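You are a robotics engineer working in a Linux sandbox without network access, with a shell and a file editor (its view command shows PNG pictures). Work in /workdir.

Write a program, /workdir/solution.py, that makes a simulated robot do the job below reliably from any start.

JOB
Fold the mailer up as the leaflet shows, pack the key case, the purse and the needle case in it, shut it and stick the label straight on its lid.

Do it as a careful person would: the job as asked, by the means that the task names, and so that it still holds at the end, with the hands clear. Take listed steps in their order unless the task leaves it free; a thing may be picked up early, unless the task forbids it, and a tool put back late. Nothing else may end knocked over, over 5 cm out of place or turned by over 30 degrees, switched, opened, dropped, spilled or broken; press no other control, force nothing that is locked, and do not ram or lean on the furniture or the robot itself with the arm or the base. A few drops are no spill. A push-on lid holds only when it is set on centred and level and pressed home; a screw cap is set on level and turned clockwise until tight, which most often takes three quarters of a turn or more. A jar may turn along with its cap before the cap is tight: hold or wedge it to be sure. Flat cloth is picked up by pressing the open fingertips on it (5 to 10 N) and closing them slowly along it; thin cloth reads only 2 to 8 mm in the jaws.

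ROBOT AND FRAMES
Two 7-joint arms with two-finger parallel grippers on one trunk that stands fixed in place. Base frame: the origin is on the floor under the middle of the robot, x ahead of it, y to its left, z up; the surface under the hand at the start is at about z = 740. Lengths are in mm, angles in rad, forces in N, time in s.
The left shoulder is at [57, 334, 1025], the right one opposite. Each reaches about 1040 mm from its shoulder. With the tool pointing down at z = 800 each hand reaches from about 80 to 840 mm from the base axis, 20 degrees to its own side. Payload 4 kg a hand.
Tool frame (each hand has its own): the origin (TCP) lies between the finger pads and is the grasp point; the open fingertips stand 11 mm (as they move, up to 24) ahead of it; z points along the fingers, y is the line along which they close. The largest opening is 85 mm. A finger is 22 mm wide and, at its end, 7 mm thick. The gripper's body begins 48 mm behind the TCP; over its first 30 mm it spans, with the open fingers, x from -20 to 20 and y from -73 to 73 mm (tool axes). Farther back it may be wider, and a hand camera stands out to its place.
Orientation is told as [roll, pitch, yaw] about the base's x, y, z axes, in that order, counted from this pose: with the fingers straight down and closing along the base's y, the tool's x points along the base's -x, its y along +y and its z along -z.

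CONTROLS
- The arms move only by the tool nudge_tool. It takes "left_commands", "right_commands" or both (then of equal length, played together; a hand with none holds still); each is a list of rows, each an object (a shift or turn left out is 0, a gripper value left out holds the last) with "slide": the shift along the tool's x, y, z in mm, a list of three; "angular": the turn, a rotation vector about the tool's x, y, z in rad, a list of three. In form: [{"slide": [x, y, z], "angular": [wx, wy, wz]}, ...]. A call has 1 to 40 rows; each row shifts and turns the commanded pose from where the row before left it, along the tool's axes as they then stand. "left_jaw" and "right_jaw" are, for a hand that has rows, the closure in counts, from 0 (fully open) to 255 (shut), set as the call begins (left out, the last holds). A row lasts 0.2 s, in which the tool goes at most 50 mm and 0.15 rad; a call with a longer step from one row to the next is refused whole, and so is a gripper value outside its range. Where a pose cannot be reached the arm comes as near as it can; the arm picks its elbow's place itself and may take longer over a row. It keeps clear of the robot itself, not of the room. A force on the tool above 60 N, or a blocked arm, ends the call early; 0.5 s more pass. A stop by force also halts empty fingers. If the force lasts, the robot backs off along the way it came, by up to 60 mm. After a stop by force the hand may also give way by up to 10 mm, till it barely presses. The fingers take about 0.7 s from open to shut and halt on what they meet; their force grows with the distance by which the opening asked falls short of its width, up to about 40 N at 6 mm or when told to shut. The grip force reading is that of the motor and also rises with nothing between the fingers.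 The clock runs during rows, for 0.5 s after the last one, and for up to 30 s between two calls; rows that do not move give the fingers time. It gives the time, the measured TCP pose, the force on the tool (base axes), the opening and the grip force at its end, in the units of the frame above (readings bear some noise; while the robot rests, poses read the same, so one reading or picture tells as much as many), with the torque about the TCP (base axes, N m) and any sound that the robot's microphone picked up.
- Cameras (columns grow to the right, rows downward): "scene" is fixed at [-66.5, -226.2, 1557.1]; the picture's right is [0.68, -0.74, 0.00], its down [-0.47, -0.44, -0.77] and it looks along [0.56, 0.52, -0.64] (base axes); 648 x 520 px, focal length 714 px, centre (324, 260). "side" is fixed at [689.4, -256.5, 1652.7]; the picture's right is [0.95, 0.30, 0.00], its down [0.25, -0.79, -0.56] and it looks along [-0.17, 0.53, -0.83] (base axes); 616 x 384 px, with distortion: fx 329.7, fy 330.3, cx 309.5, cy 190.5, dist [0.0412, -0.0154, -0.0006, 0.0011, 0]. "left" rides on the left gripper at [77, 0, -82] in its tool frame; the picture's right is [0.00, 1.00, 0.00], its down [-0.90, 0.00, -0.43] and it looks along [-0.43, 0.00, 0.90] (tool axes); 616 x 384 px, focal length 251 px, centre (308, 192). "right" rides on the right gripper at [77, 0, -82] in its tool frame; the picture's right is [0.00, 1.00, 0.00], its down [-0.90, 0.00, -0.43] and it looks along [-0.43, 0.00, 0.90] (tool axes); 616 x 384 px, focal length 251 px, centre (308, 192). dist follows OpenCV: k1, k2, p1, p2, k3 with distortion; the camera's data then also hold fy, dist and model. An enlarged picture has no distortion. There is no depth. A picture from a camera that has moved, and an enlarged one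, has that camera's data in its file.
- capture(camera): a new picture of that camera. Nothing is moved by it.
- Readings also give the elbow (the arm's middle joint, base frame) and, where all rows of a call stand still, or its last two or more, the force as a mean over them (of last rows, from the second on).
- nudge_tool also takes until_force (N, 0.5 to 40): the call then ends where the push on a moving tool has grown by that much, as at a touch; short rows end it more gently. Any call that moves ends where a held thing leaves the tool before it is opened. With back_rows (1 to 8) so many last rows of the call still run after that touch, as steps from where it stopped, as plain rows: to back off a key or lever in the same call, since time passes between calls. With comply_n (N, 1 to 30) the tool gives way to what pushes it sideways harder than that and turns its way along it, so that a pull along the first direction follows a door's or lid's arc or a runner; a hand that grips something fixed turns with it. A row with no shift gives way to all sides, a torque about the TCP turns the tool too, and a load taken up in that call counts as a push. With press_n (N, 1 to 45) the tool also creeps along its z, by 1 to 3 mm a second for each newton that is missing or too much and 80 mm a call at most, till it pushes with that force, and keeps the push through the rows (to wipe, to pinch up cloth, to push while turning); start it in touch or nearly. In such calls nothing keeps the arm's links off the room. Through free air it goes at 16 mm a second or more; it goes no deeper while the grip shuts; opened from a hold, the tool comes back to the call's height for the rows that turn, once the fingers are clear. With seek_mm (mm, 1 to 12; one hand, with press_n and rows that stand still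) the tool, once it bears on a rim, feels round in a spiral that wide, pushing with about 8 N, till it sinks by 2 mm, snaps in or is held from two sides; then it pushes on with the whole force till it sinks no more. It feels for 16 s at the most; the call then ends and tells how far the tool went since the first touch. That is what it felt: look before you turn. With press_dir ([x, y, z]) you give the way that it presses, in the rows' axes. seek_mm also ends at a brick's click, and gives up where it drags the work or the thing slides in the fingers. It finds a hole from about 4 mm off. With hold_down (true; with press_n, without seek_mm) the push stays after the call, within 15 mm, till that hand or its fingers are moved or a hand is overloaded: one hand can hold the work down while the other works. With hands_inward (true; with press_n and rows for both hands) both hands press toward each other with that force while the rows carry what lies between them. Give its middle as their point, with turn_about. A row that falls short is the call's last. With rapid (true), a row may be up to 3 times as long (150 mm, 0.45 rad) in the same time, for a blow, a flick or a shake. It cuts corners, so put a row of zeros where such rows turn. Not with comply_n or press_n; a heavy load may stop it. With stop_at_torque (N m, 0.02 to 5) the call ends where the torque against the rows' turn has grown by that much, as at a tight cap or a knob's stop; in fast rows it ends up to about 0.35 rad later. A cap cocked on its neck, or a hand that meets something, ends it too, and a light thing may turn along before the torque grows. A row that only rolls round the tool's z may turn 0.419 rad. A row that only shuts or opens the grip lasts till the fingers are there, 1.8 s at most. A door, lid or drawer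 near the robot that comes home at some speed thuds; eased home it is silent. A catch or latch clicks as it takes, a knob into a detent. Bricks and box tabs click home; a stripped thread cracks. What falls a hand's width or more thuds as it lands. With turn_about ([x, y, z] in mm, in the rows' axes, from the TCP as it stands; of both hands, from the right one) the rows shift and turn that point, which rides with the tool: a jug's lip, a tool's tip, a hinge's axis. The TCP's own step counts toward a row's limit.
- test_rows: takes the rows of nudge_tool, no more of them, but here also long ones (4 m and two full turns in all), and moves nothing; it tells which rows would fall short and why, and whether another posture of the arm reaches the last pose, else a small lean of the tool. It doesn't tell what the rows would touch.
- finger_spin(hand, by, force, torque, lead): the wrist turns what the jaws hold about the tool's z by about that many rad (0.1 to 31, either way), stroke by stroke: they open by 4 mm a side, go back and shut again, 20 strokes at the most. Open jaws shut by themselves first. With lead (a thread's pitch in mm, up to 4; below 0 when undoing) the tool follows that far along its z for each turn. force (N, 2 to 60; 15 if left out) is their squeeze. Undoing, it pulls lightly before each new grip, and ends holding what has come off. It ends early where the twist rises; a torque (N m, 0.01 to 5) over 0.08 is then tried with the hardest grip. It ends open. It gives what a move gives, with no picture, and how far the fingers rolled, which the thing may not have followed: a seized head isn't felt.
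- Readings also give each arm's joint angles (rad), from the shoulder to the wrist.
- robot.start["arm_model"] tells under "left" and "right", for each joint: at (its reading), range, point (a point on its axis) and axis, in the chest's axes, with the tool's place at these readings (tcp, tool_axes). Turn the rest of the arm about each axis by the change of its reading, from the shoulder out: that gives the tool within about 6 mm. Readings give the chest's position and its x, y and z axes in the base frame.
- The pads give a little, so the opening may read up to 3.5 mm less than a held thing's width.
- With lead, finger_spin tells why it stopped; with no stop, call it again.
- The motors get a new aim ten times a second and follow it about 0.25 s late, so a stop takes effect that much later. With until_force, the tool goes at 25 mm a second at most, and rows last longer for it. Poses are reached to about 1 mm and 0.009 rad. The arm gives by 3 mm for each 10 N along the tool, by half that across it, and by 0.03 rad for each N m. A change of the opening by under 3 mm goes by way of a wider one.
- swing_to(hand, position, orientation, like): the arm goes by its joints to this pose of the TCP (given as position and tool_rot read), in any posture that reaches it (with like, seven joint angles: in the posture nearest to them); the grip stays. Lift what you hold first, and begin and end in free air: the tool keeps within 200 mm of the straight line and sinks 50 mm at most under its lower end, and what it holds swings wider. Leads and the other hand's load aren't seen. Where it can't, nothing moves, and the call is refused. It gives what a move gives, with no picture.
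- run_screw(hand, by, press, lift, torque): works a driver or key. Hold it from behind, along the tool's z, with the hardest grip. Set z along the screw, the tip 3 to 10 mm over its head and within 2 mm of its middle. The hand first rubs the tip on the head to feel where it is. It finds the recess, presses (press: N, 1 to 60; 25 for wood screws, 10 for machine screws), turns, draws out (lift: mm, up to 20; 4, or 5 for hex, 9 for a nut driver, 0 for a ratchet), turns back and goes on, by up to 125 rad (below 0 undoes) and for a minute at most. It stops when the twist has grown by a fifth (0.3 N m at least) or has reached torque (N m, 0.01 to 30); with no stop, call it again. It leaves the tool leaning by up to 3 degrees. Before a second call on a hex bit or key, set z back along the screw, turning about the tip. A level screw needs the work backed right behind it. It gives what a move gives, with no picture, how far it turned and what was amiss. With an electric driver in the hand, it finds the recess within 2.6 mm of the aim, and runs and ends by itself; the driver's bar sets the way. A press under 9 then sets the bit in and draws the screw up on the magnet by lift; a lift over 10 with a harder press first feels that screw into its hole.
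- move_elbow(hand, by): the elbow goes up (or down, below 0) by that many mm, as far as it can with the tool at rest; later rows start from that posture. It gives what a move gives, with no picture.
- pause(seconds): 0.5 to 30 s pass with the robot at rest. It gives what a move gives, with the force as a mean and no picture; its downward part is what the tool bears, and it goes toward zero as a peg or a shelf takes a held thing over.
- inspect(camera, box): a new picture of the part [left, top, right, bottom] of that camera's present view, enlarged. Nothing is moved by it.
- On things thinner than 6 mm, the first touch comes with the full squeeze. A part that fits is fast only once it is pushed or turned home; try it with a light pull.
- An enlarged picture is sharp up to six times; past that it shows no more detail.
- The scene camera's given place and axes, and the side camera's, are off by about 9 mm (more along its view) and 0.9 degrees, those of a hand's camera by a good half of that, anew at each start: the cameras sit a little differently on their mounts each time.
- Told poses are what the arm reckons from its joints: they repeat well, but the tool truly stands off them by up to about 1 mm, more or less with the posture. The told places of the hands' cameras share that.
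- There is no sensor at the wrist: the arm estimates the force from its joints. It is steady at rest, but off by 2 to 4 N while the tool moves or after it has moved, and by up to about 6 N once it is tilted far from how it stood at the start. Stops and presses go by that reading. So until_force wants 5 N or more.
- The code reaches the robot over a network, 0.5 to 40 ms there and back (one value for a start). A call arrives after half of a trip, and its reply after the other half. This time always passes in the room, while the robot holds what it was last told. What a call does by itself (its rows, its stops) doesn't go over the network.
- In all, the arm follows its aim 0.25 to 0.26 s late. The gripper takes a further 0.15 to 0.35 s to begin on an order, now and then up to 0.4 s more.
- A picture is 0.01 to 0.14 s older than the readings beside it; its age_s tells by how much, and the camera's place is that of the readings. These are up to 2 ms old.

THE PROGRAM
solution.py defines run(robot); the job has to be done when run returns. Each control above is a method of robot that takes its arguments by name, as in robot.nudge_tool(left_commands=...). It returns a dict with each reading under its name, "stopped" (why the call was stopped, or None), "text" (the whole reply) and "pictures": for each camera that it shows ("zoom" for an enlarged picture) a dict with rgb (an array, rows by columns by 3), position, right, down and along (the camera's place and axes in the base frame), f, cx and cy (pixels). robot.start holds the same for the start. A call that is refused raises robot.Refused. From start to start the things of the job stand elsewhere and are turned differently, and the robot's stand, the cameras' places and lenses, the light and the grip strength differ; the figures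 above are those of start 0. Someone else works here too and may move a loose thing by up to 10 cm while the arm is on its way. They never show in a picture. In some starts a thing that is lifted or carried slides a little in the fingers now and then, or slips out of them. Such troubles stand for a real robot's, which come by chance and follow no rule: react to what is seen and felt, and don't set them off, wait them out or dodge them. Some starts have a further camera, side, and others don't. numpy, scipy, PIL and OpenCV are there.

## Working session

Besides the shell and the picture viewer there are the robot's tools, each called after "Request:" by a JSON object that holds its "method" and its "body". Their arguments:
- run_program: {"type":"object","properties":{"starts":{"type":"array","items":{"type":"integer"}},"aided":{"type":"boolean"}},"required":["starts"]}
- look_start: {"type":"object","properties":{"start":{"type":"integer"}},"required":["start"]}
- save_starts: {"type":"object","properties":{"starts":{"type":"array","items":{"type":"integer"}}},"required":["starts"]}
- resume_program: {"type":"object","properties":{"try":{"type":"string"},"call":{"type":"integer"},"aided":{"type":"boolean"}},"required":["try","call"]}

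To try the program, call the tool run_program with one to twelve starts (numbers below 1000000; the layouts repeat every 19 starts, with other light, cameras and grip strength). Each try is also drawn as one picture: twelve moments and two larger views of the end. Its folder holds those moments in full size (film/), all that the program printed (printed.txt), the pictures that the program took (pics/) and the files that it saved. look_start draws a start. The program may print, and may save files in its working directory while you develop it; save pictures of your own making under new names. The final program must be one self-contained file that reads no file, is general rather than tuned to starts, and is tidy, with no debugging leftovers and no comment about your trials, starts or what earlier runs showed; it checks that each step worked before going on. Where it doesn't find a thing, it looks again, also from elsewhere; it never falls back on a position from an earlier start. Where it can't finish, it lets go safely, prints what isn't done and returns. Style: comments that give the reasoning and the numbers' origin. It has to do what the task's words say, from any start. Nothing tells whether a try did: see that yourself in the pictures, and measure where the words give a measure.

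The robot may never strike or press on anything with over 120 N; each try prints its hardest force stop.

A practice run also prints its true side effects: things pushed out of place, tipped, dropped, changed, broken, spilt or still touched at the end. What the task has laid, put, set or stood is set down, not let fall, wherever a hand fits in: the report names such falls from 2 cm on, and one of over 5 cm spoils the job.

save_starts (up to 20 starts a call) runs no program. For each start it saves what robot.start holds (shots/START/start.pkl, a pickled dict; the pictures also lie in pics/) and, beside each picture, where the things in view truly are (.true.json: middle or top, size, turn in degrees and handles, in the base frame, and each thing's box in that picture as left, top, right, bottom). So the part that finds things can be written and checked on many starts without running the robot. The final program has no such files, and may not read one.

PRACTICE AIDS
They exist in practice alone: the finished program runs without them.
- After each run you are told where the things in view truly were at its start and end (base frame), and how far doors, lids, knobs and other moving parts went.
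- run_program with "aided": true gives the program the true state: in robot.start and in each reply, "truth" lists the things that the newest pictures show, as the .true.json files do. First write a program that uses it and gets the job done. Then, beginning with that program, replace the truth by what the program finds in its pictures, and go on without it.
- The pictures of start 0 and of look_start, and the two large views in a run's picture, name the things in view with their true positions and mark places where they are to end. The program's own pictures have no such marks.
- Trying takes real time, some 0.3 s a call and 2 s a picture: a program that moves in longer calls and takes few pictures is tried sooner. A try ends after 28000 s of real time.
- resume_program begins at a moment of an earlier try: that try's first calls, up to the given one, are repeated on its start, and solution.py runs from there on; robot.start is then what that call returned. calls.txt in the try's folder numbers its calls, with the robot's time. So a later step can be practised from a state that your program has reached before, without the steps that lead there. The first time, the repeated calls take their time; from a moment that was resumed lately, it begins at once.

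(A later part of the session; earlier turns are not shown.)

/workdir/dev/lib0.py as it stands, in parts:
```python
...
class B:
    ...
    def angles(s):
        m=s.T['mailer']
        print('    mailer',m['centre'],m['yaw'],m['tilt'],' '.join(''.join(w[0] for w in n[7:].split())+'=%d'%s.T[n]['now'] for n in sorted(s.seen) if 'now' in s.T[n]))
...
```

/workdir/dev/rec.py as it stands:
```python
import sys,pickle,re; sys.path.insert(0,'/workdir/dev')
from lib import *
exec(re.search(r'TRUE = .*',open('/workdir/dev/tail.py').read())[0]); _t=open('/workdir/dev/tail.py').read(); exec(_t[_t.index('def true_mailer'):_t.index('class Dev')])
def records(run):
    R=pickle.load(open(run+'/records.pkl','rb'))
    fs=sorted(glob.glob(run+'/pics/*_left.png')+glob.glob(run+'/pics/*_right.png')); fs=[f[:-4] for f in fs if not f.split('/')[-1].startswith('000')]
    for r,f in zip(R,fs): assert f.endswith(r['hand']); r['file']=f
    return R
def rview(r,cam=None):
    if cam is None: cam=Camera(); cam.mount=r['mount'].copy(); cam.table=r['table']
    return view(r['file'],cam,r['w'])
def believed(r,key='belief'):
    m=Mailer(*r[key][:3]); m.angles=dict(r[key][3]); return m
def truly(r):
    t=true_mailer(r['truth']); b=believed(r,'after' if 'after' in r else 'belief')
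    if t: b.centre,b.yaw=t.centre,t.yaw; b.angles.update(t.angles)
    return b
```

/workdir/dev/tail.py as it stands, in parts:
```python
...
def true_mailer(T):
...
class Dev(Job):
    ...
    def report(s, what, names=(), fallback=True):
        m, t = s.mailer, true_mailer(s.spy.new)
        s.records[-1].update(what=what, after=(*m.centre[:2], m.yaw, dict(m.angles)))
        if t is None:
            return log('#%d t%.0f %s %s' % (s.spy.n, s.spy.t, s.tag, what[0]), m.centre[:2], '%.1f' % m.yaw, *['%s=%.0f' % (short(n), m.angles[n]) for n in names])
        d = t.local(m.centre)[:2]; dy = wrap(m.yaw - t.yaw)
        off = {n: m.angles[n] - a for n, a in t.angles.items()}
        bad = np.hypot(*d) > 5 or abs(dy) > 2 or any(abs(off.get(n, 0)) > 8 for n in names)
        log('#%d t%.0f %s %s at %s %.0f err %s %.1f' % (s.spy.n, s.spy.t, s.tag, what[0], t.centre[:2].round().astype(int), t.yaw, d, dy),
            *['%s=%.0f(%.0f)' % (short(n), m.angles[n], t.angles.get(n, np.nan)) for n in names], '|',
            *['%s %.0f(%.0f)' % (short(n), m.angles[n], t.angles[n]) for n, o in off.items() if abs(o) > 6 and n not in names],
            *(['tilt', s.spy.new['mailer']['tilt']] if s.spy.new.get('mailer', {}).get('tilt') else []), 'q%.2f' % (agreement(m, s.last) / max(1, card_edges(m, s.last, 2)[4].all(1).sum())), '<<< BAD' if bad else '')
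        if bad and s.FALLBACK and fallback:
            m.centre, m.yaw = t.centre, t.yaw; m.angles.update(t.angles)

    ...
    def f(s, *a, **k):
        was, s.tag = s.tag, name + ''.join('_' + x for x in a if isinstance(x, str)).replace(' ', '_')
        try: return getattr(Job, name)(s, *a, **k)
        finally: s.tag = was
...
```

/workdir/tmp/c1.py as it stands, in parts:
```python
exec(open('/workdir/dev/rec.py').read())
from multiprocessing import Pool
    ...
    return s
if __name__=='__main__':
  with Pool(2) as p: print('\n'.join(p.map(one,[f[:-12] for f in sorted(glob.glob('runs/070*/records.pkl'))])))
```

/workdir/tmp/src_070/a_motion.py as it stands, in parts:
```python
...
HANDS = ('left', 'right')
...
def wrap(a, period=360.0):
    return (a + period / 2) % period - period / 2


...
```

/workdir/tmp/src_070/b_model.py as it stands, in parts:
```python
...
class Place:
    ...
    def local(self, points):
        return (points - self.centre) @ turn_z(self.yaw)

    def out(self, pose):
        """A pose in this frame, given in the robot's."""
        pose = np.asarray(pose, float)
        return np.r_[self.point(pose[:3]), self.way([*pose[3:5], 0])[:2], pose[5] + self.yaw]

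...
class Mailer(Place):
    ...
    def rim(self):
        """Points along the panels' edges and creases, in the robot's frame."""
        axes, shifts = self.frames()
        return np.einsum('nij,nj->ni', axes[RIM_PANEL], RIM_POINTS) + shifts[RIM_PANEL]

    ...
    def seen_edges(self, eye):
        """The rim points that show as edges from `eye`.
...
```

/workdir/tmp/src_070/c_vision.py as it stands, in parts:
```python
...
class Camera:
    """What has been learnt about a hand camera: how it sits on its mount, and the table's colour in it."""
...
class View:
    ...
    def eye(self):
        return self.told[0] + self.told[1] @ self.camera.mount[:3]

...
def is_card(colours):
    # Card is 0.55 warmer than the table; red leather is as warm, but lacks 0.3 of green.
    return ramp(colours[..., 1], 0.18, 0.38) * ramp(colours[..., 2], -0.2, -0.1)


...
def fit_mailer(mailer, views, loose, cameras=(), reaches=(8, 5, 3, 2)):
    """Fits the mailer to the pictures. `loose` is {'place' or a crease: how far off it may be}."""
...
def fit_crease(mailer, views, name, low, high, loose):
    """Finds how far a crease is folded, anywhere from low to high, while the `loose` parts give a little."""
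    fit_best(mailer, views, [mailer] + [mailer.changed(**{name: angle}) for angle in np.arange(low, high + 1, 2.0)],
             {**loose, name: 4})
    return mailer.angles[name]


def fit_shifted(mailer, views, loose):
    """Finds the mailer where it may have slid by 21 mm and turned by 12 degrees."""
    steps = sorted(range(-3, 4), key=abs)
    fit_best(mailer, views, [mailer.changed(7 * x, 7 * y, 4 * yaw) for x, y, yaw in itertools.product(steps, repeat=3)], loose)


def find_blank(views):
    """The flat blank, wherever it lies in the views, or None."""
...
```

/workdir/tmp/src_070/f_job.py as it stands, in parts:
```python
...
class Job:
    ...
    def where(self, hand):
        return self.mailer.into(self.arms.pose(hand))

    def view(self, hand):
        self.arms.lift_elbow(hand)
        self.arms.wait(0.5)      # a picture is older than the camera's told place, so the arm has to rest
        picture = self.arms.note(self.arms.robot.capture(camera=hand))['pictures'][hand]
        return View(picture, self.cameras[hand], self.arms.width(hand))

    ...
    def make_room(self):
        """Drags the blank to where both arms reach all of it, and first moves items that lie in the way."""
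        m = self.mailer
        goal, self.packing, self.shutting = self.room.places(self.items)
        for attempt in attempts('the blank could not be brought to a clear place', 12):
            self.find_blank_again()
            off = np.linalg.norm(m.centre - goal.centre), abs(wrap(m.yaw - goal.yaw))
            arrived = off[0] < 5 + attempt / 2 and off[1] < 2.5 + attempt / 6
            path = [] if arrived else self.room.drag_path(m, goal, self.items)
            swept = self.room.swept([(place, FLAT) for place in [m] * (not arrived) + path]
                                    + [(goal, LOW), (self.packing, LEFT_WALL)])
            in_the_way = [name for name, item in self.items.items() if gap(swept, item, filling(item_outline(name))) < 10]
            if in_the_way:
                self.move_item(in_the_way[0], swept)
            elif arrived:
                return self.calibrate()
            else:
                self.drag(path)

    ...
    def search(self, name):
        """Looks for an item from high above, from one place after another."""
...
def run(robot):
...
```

View /workdir/tmp/m.png

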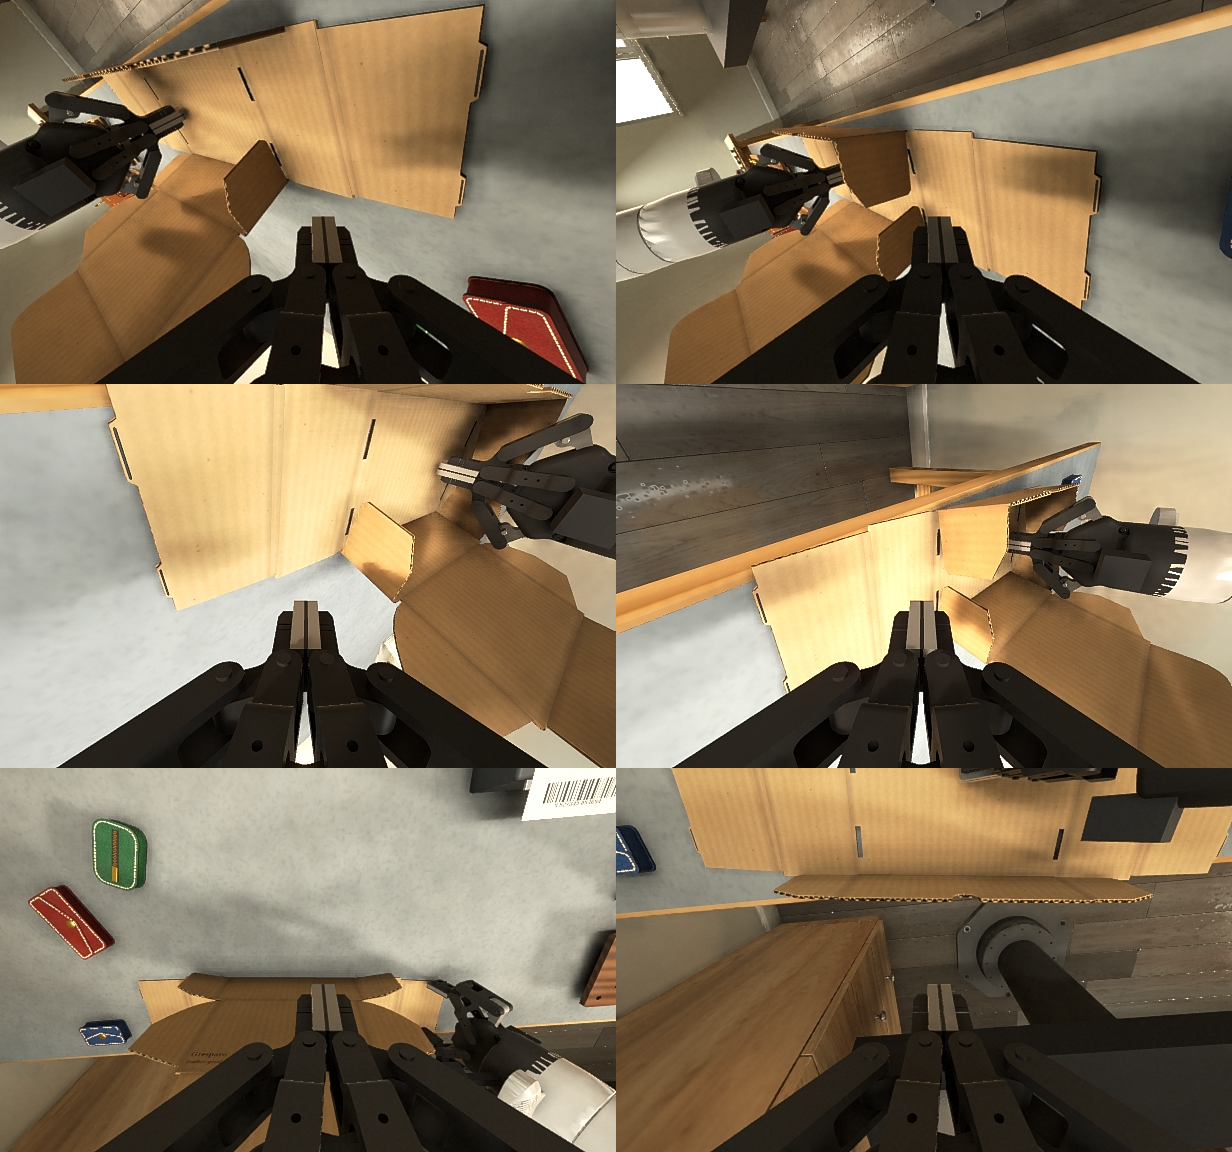

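```bash
cd /workdir && cat > dev/replay.py <<'E'
"Replays all looks of runs offline with the present vision code: replay.py [-v] [-k regex] [-p patchfile] runs..."
exec(open('/workdir/dev/rec.py').read())
from multiprocessing import Pool
cv2.setNumThreads(1)
A=sys.argv[1:]; V='-v' in A; K=A[A.index('-k')+1] if '-k' in A else ''
if '-p' in A: exec(open(A[A.index('-p')+1]).read())
def calibrated(R):
    cams={h:Camera() for h in HANDS}; vs=[rview(r,cams[r['hand']]) for r in R[:4]]
    m=find_blank(vs); fit_mailer(m,vs,{'place':20},list(cams.values()))
    k=[i for i,r in enumerate(R) if r.get('what')==('calibrate',)]
    if k:
        rs=R[k[0]-3:k[0]+1]; fit_mailer(believed(rs[0]),[rview(r,cams[r['hand']]) for r in rs],{'place':5},list(cams.values()))
    return cams
def replay(rs,cams):
    r=rs[-1]; w=r['what']; v=[rview(x,cams[x['hand']]) for x in rs]; m=believed(r); T={}
    for x in rs: T.update(x['truth'])
    t=true_mailer(T)
    if w[0]=='look':
        k=dict(w[2]); p=k.pop('place',2.); fit_shifted(m,v,{'place':p,**k}); names=list(k); key=r['tag']+' look'+str(len(rs))
    else:
        k=dict(w[2]); p=k.pop('place',.5); fit_crease(m,v,*w[1][1:4],{'place':p,**k}); names=[w[1][1]]+list(k); key=r['tag']+' '+w[1][1]
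    return key,m,t,names,v
def one(run):
    R=records(run); cams=calibrated(R); out=[]
    for i,r in enumerate(R):
        if r.get('what',('',))[0] not in('look','measure') or not re.search(K,r['tag']+' '+str(r['what'][:2])): continue
        key,m,t,names,v=replay(R[i-(r['what'][1][0]=='both'):i+1],cams)
        if t is None or m is None: continue
        out.append((key,run[5:].replace('_start','/'),r['n'],t.local(m.centre)[:2],wrap(m.yaw-t.yaw),{n:(m.angles[n],t.angles[n]) for n in names if n in t.angles}))
    return out
if __name__=='__main__':
    with Pool(2) as p: O=sum(p.map(one,[a for a in A if a.startswith('runs/')]),[])
    G={}
    for o in O: G.setdefault(o[0],[]).append(o)
    for k,L in G.items():
        d=np.array([np.r_[o[3],o[4]] for o in L]); names=dict.fromkeys(n for o in L for n in o[5])
        E={n:np.array([o[5][n][0]-o[5][n][1] for o in L if n in o[5]]) for n in names}
        print('%-34s n%-3d mean %s sd %s max %s'%(k,len(L),d.mean(0),d.std(0),np.abs(d).max(0)),*['%s %.0f..%.0f'%(''.join(w[0] for w in n.split()) if ' ' in n else n,e.min(),e.max()) for n,e in E.items()])
        for o in L:
            if V and (np.hypot(*o[3])>3.5 or any(abs(a-b)>7 for a,b in o[5].values())): print('      ',o[1],'#%d'%o[2],o[3],*['%.0f(%.0f)'%ab for ab in o[5].values()])
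E
cat > tmp/pa.py <<'E'
def card_edges(mailer, view, reach):
    index, shift, across, on_card = mailer.seen_edges(view.eye())
    colours, shown, normal = view.across(mailer.rim()[index] + shift, across, reach + 2)
    inside, outside = (colours[:, :-4] + colours[:, 1:-3]) / 2, (colours[:, 3:-1] + colours[:, 4:]) / 2
    shown = shown[:, :-4] & shown[:, 4:]
    light, warm, _ = np.moveaxis(inside - outside, -1, 0)
    step = np.maximum(warm / 0.45, np.where(on_card[:, None], np.abs(light) / 0.35 * is_card(outside), light / 0.9))
    return index, normal, np.tanh(np.maximum(step, 0)) * is_card(colours[:, :-4]) * shown, colours, shown, on_card
E
time python dev/replay.py runs/070_start* > tmp/r0.txt; time python dev/replay.py -p tmp/pa.py runs/070_start* > tmp/r1.txt; paste -d'\n' tmp/r0.txt tmp/r1.txt | cut -c1-200
```

```text
front_wall look1                   n12  mean [-1.2  0.3  0.1] sd [1.3 1.  0.3] max [3.5 1.7 0.6]
front_wall look1                   n12  mean [-1.2  0.3  0.1] sd [1.3 1.  0.3] max [3.5 1.7 0.6]
front_wall front                   n26  mean [-1.3  0.4  0.2] sd [1.2 0.7 0.2] max [3.5 1.9 0.8] front -1..19 lfe -10..-1 rfe -13..-0
front_wall front                   n26  mean [-1.3  0.4  0.2] sd [1.2 0.7 0.2] max [3.5 1.9 0.8] front -1..19 lfe -10..-1 rfe -13..-0
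raise_lid look1                    n11  mean [1.6 1.5 0.3] sd [0.8 1.5 0.2] max [3.2 3.  0.5]
raise_lid look1                    n11  mean [1.6 1.5 0.3] sd [0.8 1.5 0.2] max [3.2 3.  0.5]
raise_lid flap                     n11  mean [1.9 2.4 0.3] sd [0.9 1.6 0.2] max [3.4 4.2 0.6] flap -5..4
raise_lid flap                     n11  mean [1.9 2.4 0.3] sd [0.9 1.6 0.2] max [3.4 4.2 0.6] flap -5..4
raise_lid back                     n11  mean [0.6 0.1 0.3] sd [1.2 1.8 0.3] max [2.6 3.8 0.8] back -5..0 lid -1..6 flap -11..2
raise_lid back                     n11  mean [0.6 0.1 0.3] sd [1.2 1.8 0.3] max [2.6 3.8 0.8] back -5..0 lid -1..6 flap -11..2
back_wall back                     n11  mean [-0.5 -0.5  0.4] sd [0.8 1.7 0.4] max [1.7 2.6 1.1] back -4..1 lid -2..5 flap -11..3
back_wall back                     n11  mean [-0.5 -0.5  0.4] sd [0.8 1.7 0.4] max [1.7 2.6 1.1] back -4..1 lid -2..5 flap -11..3
ear_left_back left back ear        n11  mean [ 0.4 -0.1  0.2] sd [0.7 0.9 0.3] max [2.  1.9 0.6] lbe -16..-1 back -4..6
ear_left_back left back ear        n11  mean [ 0.4 -0.1  0.2] sd [0.7 0.9 0.3] max [2.  1.9 0.6] lbe -16..-1 back -4..6
ear_left_front left front ear      n11  mean [0.4 0.9 0.1] sd [0.8 0.6 0.2] max [1.7 1.5 0.4] lfe -16..29 front -1..6
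ear_left_front left front ear      n11  mean [0.4 0.9 0.1] sd [0.8 0.6 0.2] max [1.7 1.5 0.4] lfe -16..29 front -1..6
ear_right_back right back ear      n11  mean [-0.3  0.1 -0.2] sd [0.7 0.5 0.3] max [1.2 1.2 0.7] rbe -6..1 back -2..1
ear_right_back right back ear      n11  mean [-0.3  0.1 -0.2] sd [0.7 0.5 0.3] max [1.2 1.2 0.7] rbe -6..1 back -2..1
ear_right_front right front ear    n13  mean [-0.1  0.6 -0.2] sd [0.6 0.5 0.3] max [1.4 1.5 0.8] rfe -95..6 front -2..2
ear_right_front right front ear    n13  mean [-0.1  0.6 -0.2] sd [0.6 0.5 0.3] max [1.4 1.5 0.8] rfe -95..6 front -2..2
side_wall_right look1              n10  mean [-0.7  1.2 -0.3] sd [0.8 1.2 0.4] max [1.8 3.  0.9]
side_wall_right look1              n10  mean [-0.7  1.2 -0.3] sd [0.8 1.2 0.4] max [1.8 3.  0.9]
side_wall_right right inner        n10  mean [-0.8  0.6 -0.1] sd [1.2 0.9 0.2] max [3.2 2.4 0.5] ri -6..4
side_wall_right right inner        n10  mean [-0.8  0.6 -0.1] sd [1.2 0.9 0.2] max [3.2 2.4 0.5] ri -6..4
side_wall_right right outer        n10  mean [-0.8  1.  -0.2] sd [1.2 0.9 0.3] max [3.3 1.9 0.8] ri 1..16
side_wall_right right outer        n10  mean [-0.8  1.  -0.2] sd [1.2 0.9 0.3] max [3.3 1.9 0.8] ri 1..16
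side_walls look1                   n10  mean [-0.1  2.  -0.4] sd [0.9 1.9 1.2] max [1.7 5.3 2.7]
side_walls look1                   n10  mean [-0.1  2.  -0.4] sd [0.9 1.9 1.2] max [1.7 5.3 2.7]
side_wall_left look1               n10  mean [0.1 2.  0.6] sd [0.8 0.8 0.2] max [1.5 3.  0.9]
side_wall_left look1               n10  mean [0.1 2.  0.6] sd [0.8 0.8 0.2] max [1.5 3.  0.9]
side_wall_left left inner          n10  mean [0.2 1.  0.3] sd [0.5 0.6 0.3] max [1.1 2.1 0.9] li -3..3
side_wall_left left inner          n10  mean [0.2 1.  0.3] sd [0.5 0.6 0.3] max [1.1 2.1 0.9] li -3..3
side_wall_left left outer          n10  mean [0.2 1.3 0.2] sd [0.6 0.4 0.3] max [1.3 2.  0.8] li -1..15
side_wall_left left outer          n10  mean [0.2 1.3 0.2] sd [0.6 0.4 0.3] max [1.3 2.  0.8] li -1..15
pack_all look1                     n40  mean [ 0.3 -0.5  0.3] sd [1.4 1.  0.4] max [3.  2.5 1.1] lid 1..4 back -3..-1
pack_all look1                     n40  mean [ 0.3 -0.5  0.3] sd [1.4 1.  0.4] max [3.  2.5 1.1] lid 1..4 back -3..-1
wings lid                          n10  mean [ 0.7 -0.1  0.4] sd [1.2 1.  0.2] max [2.9 2.1 0.7] lid -1..3
wings lid                          n10  mean [ 0.7 -0.1  0.4] sd [1.2 1.  0.2] max [2.9 2.1 0.7] lid -1..3
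shut look2                         n22  mean [ 0.1 -0.2  0.2] sd [0.9 0.6 0.4] max [1.6 1.4 0.9] flap -7..22 lid -3..15
shut look2                         n22  mean [ 0.1 -0.2  0.2] sd [0.9 0.6 0.4] max [1.6 1.4 0.9] flap -7..22 lid -3..15
shut flap                          n12  mean [ 0.5 -0.1  0.3] sd [1.3 0.6 0.4] max [2.6 1.5 0.8] flap -4..8 lid -3..11
shut flap                          n12  mean [ 0.5 -0.1  0.3] sd [1.3 0.6 0.4] max [2.6 1.5 0.8] flap -4..8 lid -3..11
shut look1                         n10  mean [ 0.7 -0.3 -0. ] sd [1.3 0.5 0.3] max [2.9 1.3 0.6] back -2..0 lid -4..12
shut look1                         n10  mean [ 0.7 -0.3 -0. ] sd [1.3 0.5 0.3] max [2.9 1.3 0.6] back -2..0 lid -4..12
shut lid                           n8   mean [0.7 2.7 0.6] sd [1.4 7.  0.6] max [ 3.4 21.1  1.7] lid -3..10
shut lid                           n8   mean [0.7 2.7 0.6] sd [1.4 7.  0.6] max [ 3.4 21.1  1.7] lid -3..10
label_lid look1                    n5   mean [-1.1  0.8  0.2] sd [0.7 0.7 0.3] max [2.3 1.4 0.6]
label_lid look1                    n5   mean [-1.1  0.8  0.2] sd [0.7 0.7 0.3] max [2.3 1.4 0.6]
real	2m40.486s
user	5m11.504s
sys	0m0.620s

real	2m44.067s
user	5m14.414s
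sys	0m0.705s
```

```bash
cd /workdir && wc -l src/* && cat src/a_motion.py
```

```text
  297 src/a_motion.py
  164 src/b_model.py
  355 src/c_vision.py
  114 src/d_poses.py
  150 src/e_plan.py
  728 src/f_job.py
 1808 total
import contextlib
import itertools
import re

import cv2
import numpy as np
from scipy.spatial.transform import Rotation

HANDS = ('left', 'right')
SIDE = {'left': -1, 'right': 1}
SHOULDER = {'left': np.array([60., 327, 1025]), 'right': np.array([60., -327, 1025])}
TABLE = 740.0
TIP = 24.0            # the shut fingertips stand this far ahead of the TCP
WRIST = 331.0         # and this far ahead of the wrist
CARD = 3.0            # thickness of the board; its creases lie at half of that


class Failed(Exception):
    """A step that could not be done."""


def attempts(failure, count=3):
    """Counts the tries of a step; a loop over them that is never left early fails."""
    yield from range(count)
    raise Failed(failure)


def sind(a):
    return np.sin(np.radians(a))


def cosd(a):
    return np.cos(np.radians(a))


def vec(*a):
    return np.array(a, float)


def unit(v):
    return np.asarray(v, float) / np.linalg.norm(v)


def dot(a, b):
    return (a * b).sum(-1)


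def wrap(a, period=360.0):
    return (a + period / 2) % period - period / 2


def turn(rotvec):
    return cv2.Rodrigues(np.asarray(rotvec, float))[0]


def turn_z(a):
    return turn([0, 0, np.radians(a)])


# A pose is six numbers: where the shut fingertips are (x, y, z), how many degrees the hand
# leans from upright toward x and toward y, and the bearing of the tool's x (the camera's side).
# Poses are blended number by number, so the wrist always turns the way that is meant.

def axes_of(pose):
    return turn(np.radians([-pose[4], pose[3], 0])) @ turn_z(pose[5]) @ np.diag([1., -1, -1])


def tcp_of(pose):
    return pose[:3] - TIP * axes_of(pose)[:, 2]


def pose_from(tcp, axes, near_spin):
    up = -axes[:, 2]
    lean = up[:2] / max(np.hypot(*up[:2]), 1e-9) * np.degrees(np.arccos(np.clip(up[2], -1, 1)))
    x = turn(np.radians([lean[1], -lean[0], 0])) @ axes[:, 0]
    spin = near_spin + wrap(np.degrees(np.arctan2(x[1], x[0])) - near_spin)
    return np.r_[tcp + TIP * axes[:, 2], lean, spin]


def wrist_of(pose):
    return pose[:3] - WRIST * axes_of(pose)[:, 2]


def stretch(hand, pose):
    """How far the wrist is from the shoulder. The elbow allows 240 to 734 mm."""
    return np.linalg.norm(wrist_of(pose) - SHOULDER[hand])


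def excess(value, limit, scale):
    """A cost that is 0 up to the limit, and 1 at `scale` beyond it."""
    return (np.maximum(0.0, value - limit) / scale) ** 2


def stretch_cost(distance):
    return excess(np.abs(distance - 487), 232, 5)      # keeps 15 mm from the elbow's limits


def strain(hand, *poses):
    return sum(stretch_cost(stretch(hand, pose)) for pose in poses)


def shortening(opening):
    """How much farther back the fingertips stand than when shut: 13 mm when wide open."""
    return 13 * (opening / 85) ** 2.2


def raised(pose, dz):
    return pose + vec(0, 0, dz, 0, 0, 0)


def swung(pose, pivot, degrees):
    """The pose turned about a point by a rotation vector."""
    rotation = turn(np.radians(degrees))
    return pose_from(pivot + rotation @ (tcp_of(pose) - pivot), rotation @ axes_of(pose), pose[5])


# Corners of the shut fingers' end, from the tip, in tool axes: the pads and their backing.
TIP_CORNERS = np.array([[sx * x, sy * y, z] for x, y, z in ((11, 6.3, 0), (7, 12.5, -6.5))
                        for sx in (-1, 1) for sy in (-1, 1)])


def touching(point, normal, hold, pads_only=False):
    """The pose in which the fingers' foremost corner along `normal` lies at `point`.

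    `hold` is (lean, lean, spin). Across the normal, level, the fingers stay centred on the point.
    """
    corners = (TIP_CORNERS[:4] if pads_only else TIP_CORNERS) @ axes_of(np.r_[0, 0, 0, hold]).T
    depth = corners @ unit(normal)
    weight = np.exp((depth - depth.max()) / 0.5)
    offset = weight @ corners / weight.sum()
    offset += unit(normal) * (depth.max() - offset @ unit(normal))
    across = np.cross(normal, [0, 0, 1])
    if np.linalg.norm(across) > 1e-3:
        offset -= unit(across) * (offset @ unit(across))
    else:
        offset[:2] = 0
    return np.r_[point - offset, hold]


class Arms:
    """Both arms: turns lists of poses into the rows of nudge_tool."""

    def __init__(self, robot):
        self.robot = robot
        self.reading = robot.start
        self.heard = []
        self.ahead = {}      # what is left of the last move
        self.aim = {hand: self.pose(hand, 90.0) for hand in HANDS}

    def note(self, reply):
        if 'left_position' in reply:
            self.reading = reply
        self.heard += re.findall(r'[^\n]*(?:click|thud|crack|sound)[^\n]*', reply['text'])
        return reply

    def pose(self, hand, near_spin=None):
        axes = Rotation.from_euler('xyz', self.reading[hand + '_tool_rot']).as_matrix() @ np.diag([-1., 1, -1])
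        return pose_from(np.array(self.reading[hand + '_position'], float), axes,
                         self.aim[hand][5] if near_spin is None else near_spin)

    def force(self, hand):
        return np.array(self.reading[hand + '_contact_force'], float)

    def width(self, hand):
        return self.reading[hand + '_grip_width']

    def rows(self, paths, speed, spin_rate):
        """Rows for hands that pass their n-th poses together, and the pose that each row heads for."""
        at = {hand: self.aim[hand] for hand in paths}
        rows, legs = {hand: [] for hand in paths}, []
        for leg in range(max(map(len, paths.values()))):
            goal = {hand: path[min(leg, len(path) - 1)] for hand, path in paths.items()}
            seconds = 0.0
            for hand in paths:
                change = np.abs(goal[hand] - at[hand])
                # A row turns 0.15 rad at most (43 degrees a second), a pure roll 0.419 rad.
                rate = spin_rate or (115.0 if change[:5].max() < 1e-6 else 42.0)
                seconds = max(seconds, np.linalg.norm(tcp_of(goal[hand]) - tcp_of(at[hand])) / speed,
                              (np.hypot(*change[3:5]) + change[5]) / rate)
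            count = max(1, int(np.ceil(seconds / 0.2 - 1e-6)))     # a row lasts 0.2 s
            for hand in paths:
                steps = np.linspace(at[hand], goal[hand], count + 1)
                for a, b in zip(steps, steps[1:]):
                    axes = axes_of(a)
                    rows[hand].append({'slide': (axes.T @ (tcp_of(b) - tcp_of(a))).tolist(),
                                       'angular': Rotation.from_matrix(axes.T @ axes_of(b)).as_rotvec().tolist()})
            at, legs = goal, legs + [leg] * count
        return rows, legs

    def reaches(self, hand, path):
        """Whether the arm gets to the end of the path."""
        rows = self.rows({hand: path}, speed=400, spin_rate=100)[0][hand]
        short = re.search(r'fall short: ([^(]*)', self.robot.test_rows(**{hand + '_commands': rows})['text'])
        return not short or str(len(rows)) not in re.findall(r'\d+', short[1])

    def play(self, paths, speed, spin_rate, wait, free, options):
        """Sends the rows, 40 to a call; gives why they were stopped, or None, and the poses not yet passed.

        The elbow drifts by nearly half of what the hand turns, and furniture stands beside it,
        so a free move is cut after each 50 degrees to set it right.
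        """
        rows, legs = self.rows(paths, speed, spin_rate)
        turned = np.cumsum([max(np.linalg.norm(row['angular']) for row in pair) for pair in zip(*rows.values())])
        pieces = int(np.degrees(turned[-1]) / 50) + 1 if free else 1
        cuts = sorted({*range(0, len(legs) + wait, 40), len(legs) + wait,
                       *np.searchsorted(turned, turned[-1] * np.arange(1, pieces) / pieces).tolist()})
        for first, last in zip(cuts, cuts[1:]):
            for hand in paths if free and first else ():
                self.lift_elbow(hand, inward=200)
            reply = self.note(self.robot.nudge_tool(**options, **{
                hand + '_commands': (steps + [{'slide': [0, 0, 0]}] * wait)[first:last] for hand, steps in rows.items()}))
            short = re.search(r'.*short by.*', reply['text'])
            stopped = reply['stopped'] or (short and short[0])
            if stopped:
                row = re.search(r'row (\d+)', stopped)
                leg = legs[min(first + int(row[1]), len(legs)) - 1] if row else legs[-1]
                return stopped, {hand: path[min(leg, len(path) - 1):] for hand, path in paths.items()}
        return None, {hand: path[-1:] for hand, path in paths.items()}

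    def move(self, paths, speed=200.0, spin_rate=None, jaws=None, wait=0, loaded=False, **options):
        """Moves hands along {hand: [poses]}; jaws is {hand: opening in mm}.

        The arm is soft, so under load (`loaded`) the aim, not the reading, is where the next
        move starts from. Returns why the move was stopped, or None.
        """
        for hand, opening in (jaws or {}).items():      # a count is 0.336 mm
            options[hand + '_jaw'] = int(np.clip(round((85.3 - opening) / 0.336), 0, 255)) if opening else 255
        self.ahead = {hand: [np.asarray(p, float) for p in path] for hand, path in paths.items()}
        nearest = np.inf
        for _ in range(40):
            count = max(map(len, self.ahead.values()))
            stopped, self.ahead = self.play(self.ahead, speed, spin_rate, wait, not loaded, options)
            miss = 0.0
            for hand, path in self.ahead.items():
                now = self.pose(hand, path[0][5])
                off = np.linalg.norm((now - path[0]) * (1, 1, 1, 2, 2, 2))
                self.aim[hand] = now if stopped or 'press_n' in options or (off > 2 and not loaded) else path[0]
                miss = max(miss, off)
            if stopped and 'short by' in stopped:
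                # The arm keeps heading for a pose while it gets nearer to it; within 25 mm that will do.
                if miss < nearest - 3 or max(map(len, self.ahead.values())) < count:
                    nearest = miss
                elif miss > 25:
                    return stopped
                elif count == 1:
                    return None
                else:
                    self.ahead, nearest = {hand: path[1:] or path for hand, path in self.ahead.items()}, np.inf
            elif stopped and 'left the tool' in stopped:      # card that lay against both fingers counts as held
                wait //= 2
            else:
                break
        return stopped

    def go(self, paths, **options):
        """A move that has to get through."""
        stopped = self.move(paths, **options)
        if stopped:
            raise Failed('a move was stopped: ' + stopped[:90])

    def wait(self, seconds):
        self.note(self.robot.pause(seconds=seconds))

    def lift_elbow(self, hand, inward=70):
        """The elbow drifts sideways as the wrist turns and stays there, where it may bar the other arm."""
        outward = SIDE[hand] * unit(np.cross(wrist_of(self.pose(hand)) - SHOULDER[hand], [0, 0, 1]))
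        if not -inward < (self.reading[hand + '_elbow'] - SHOULDER[hand]) @ outward < 70:
            self.note(self.robot.move_elbow(hand=hand, by=300))

    def unflip(self, hand):
        """A wrist that has gone through its straight position soon meets a joint's limit; this turns it back.

        It is done high up, with the hand nearly along the forearm, where the swing hardly moves it.
        """
        joints, here, s = self.reading[hand + '_joint angles'], self.aim[hand], SIDE[hand]
        if joints[5] > 0 and abs(joints[4]) < 1.5:
            return
        bearing = {'left': 20, 'right': 35}[hand]
        ahead = vec(cosd(bearing), sind(bearing))
        high = np.r_[SHOULDER[hand][:2] + 630 * ahead, TABLE + 445, -55 * ahead, bearing]
        over = raised(here, max(0, TABLE + 300 - here[2]))
        self.move({hand: [over, np.r_[high[:5], here[5]]]}, speed=240)
        for attempt in attempts(f'the {hand} wrist could not be turned back', 6):      # the search for a way may fail
            spin = bearing + (0, 30, -30)[attempt % 3]
            goal = np.r_[raised(high, 15 * attempt)[:5], spin]
            angles = Rotation.from_matrix(axes_of(goal) @ np.diag([-1., 1, -1])).as_euler('xyz')
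            with contextlib.suppress(self.robot.Refused):
                self.note(self.robot.swing_to(hand=hand, position=tcp_of(goal).tolist(), orientation=angles.tolist(),
                                              like=[s * float(np.radians(bearing)), 0.2, 0, 1.6, 0, 0.4, 0]))
                break
        self.aim[hand] = self.pose(hand, spin)
        self.go({hand: [np.r_[over[:5], spin]]}, speed=240)

    def press(self, hand, newtons, direction=(0, 0, -1), path=None, wait=3, **options):
        way = axes_of(self.aim[hand]).T @ unit(direction)
        return self.move({hand: path or [self.aim[hand]]}, wait=wait, press_n=newtons,
                         press_dir=way.tolist(), **options)
```

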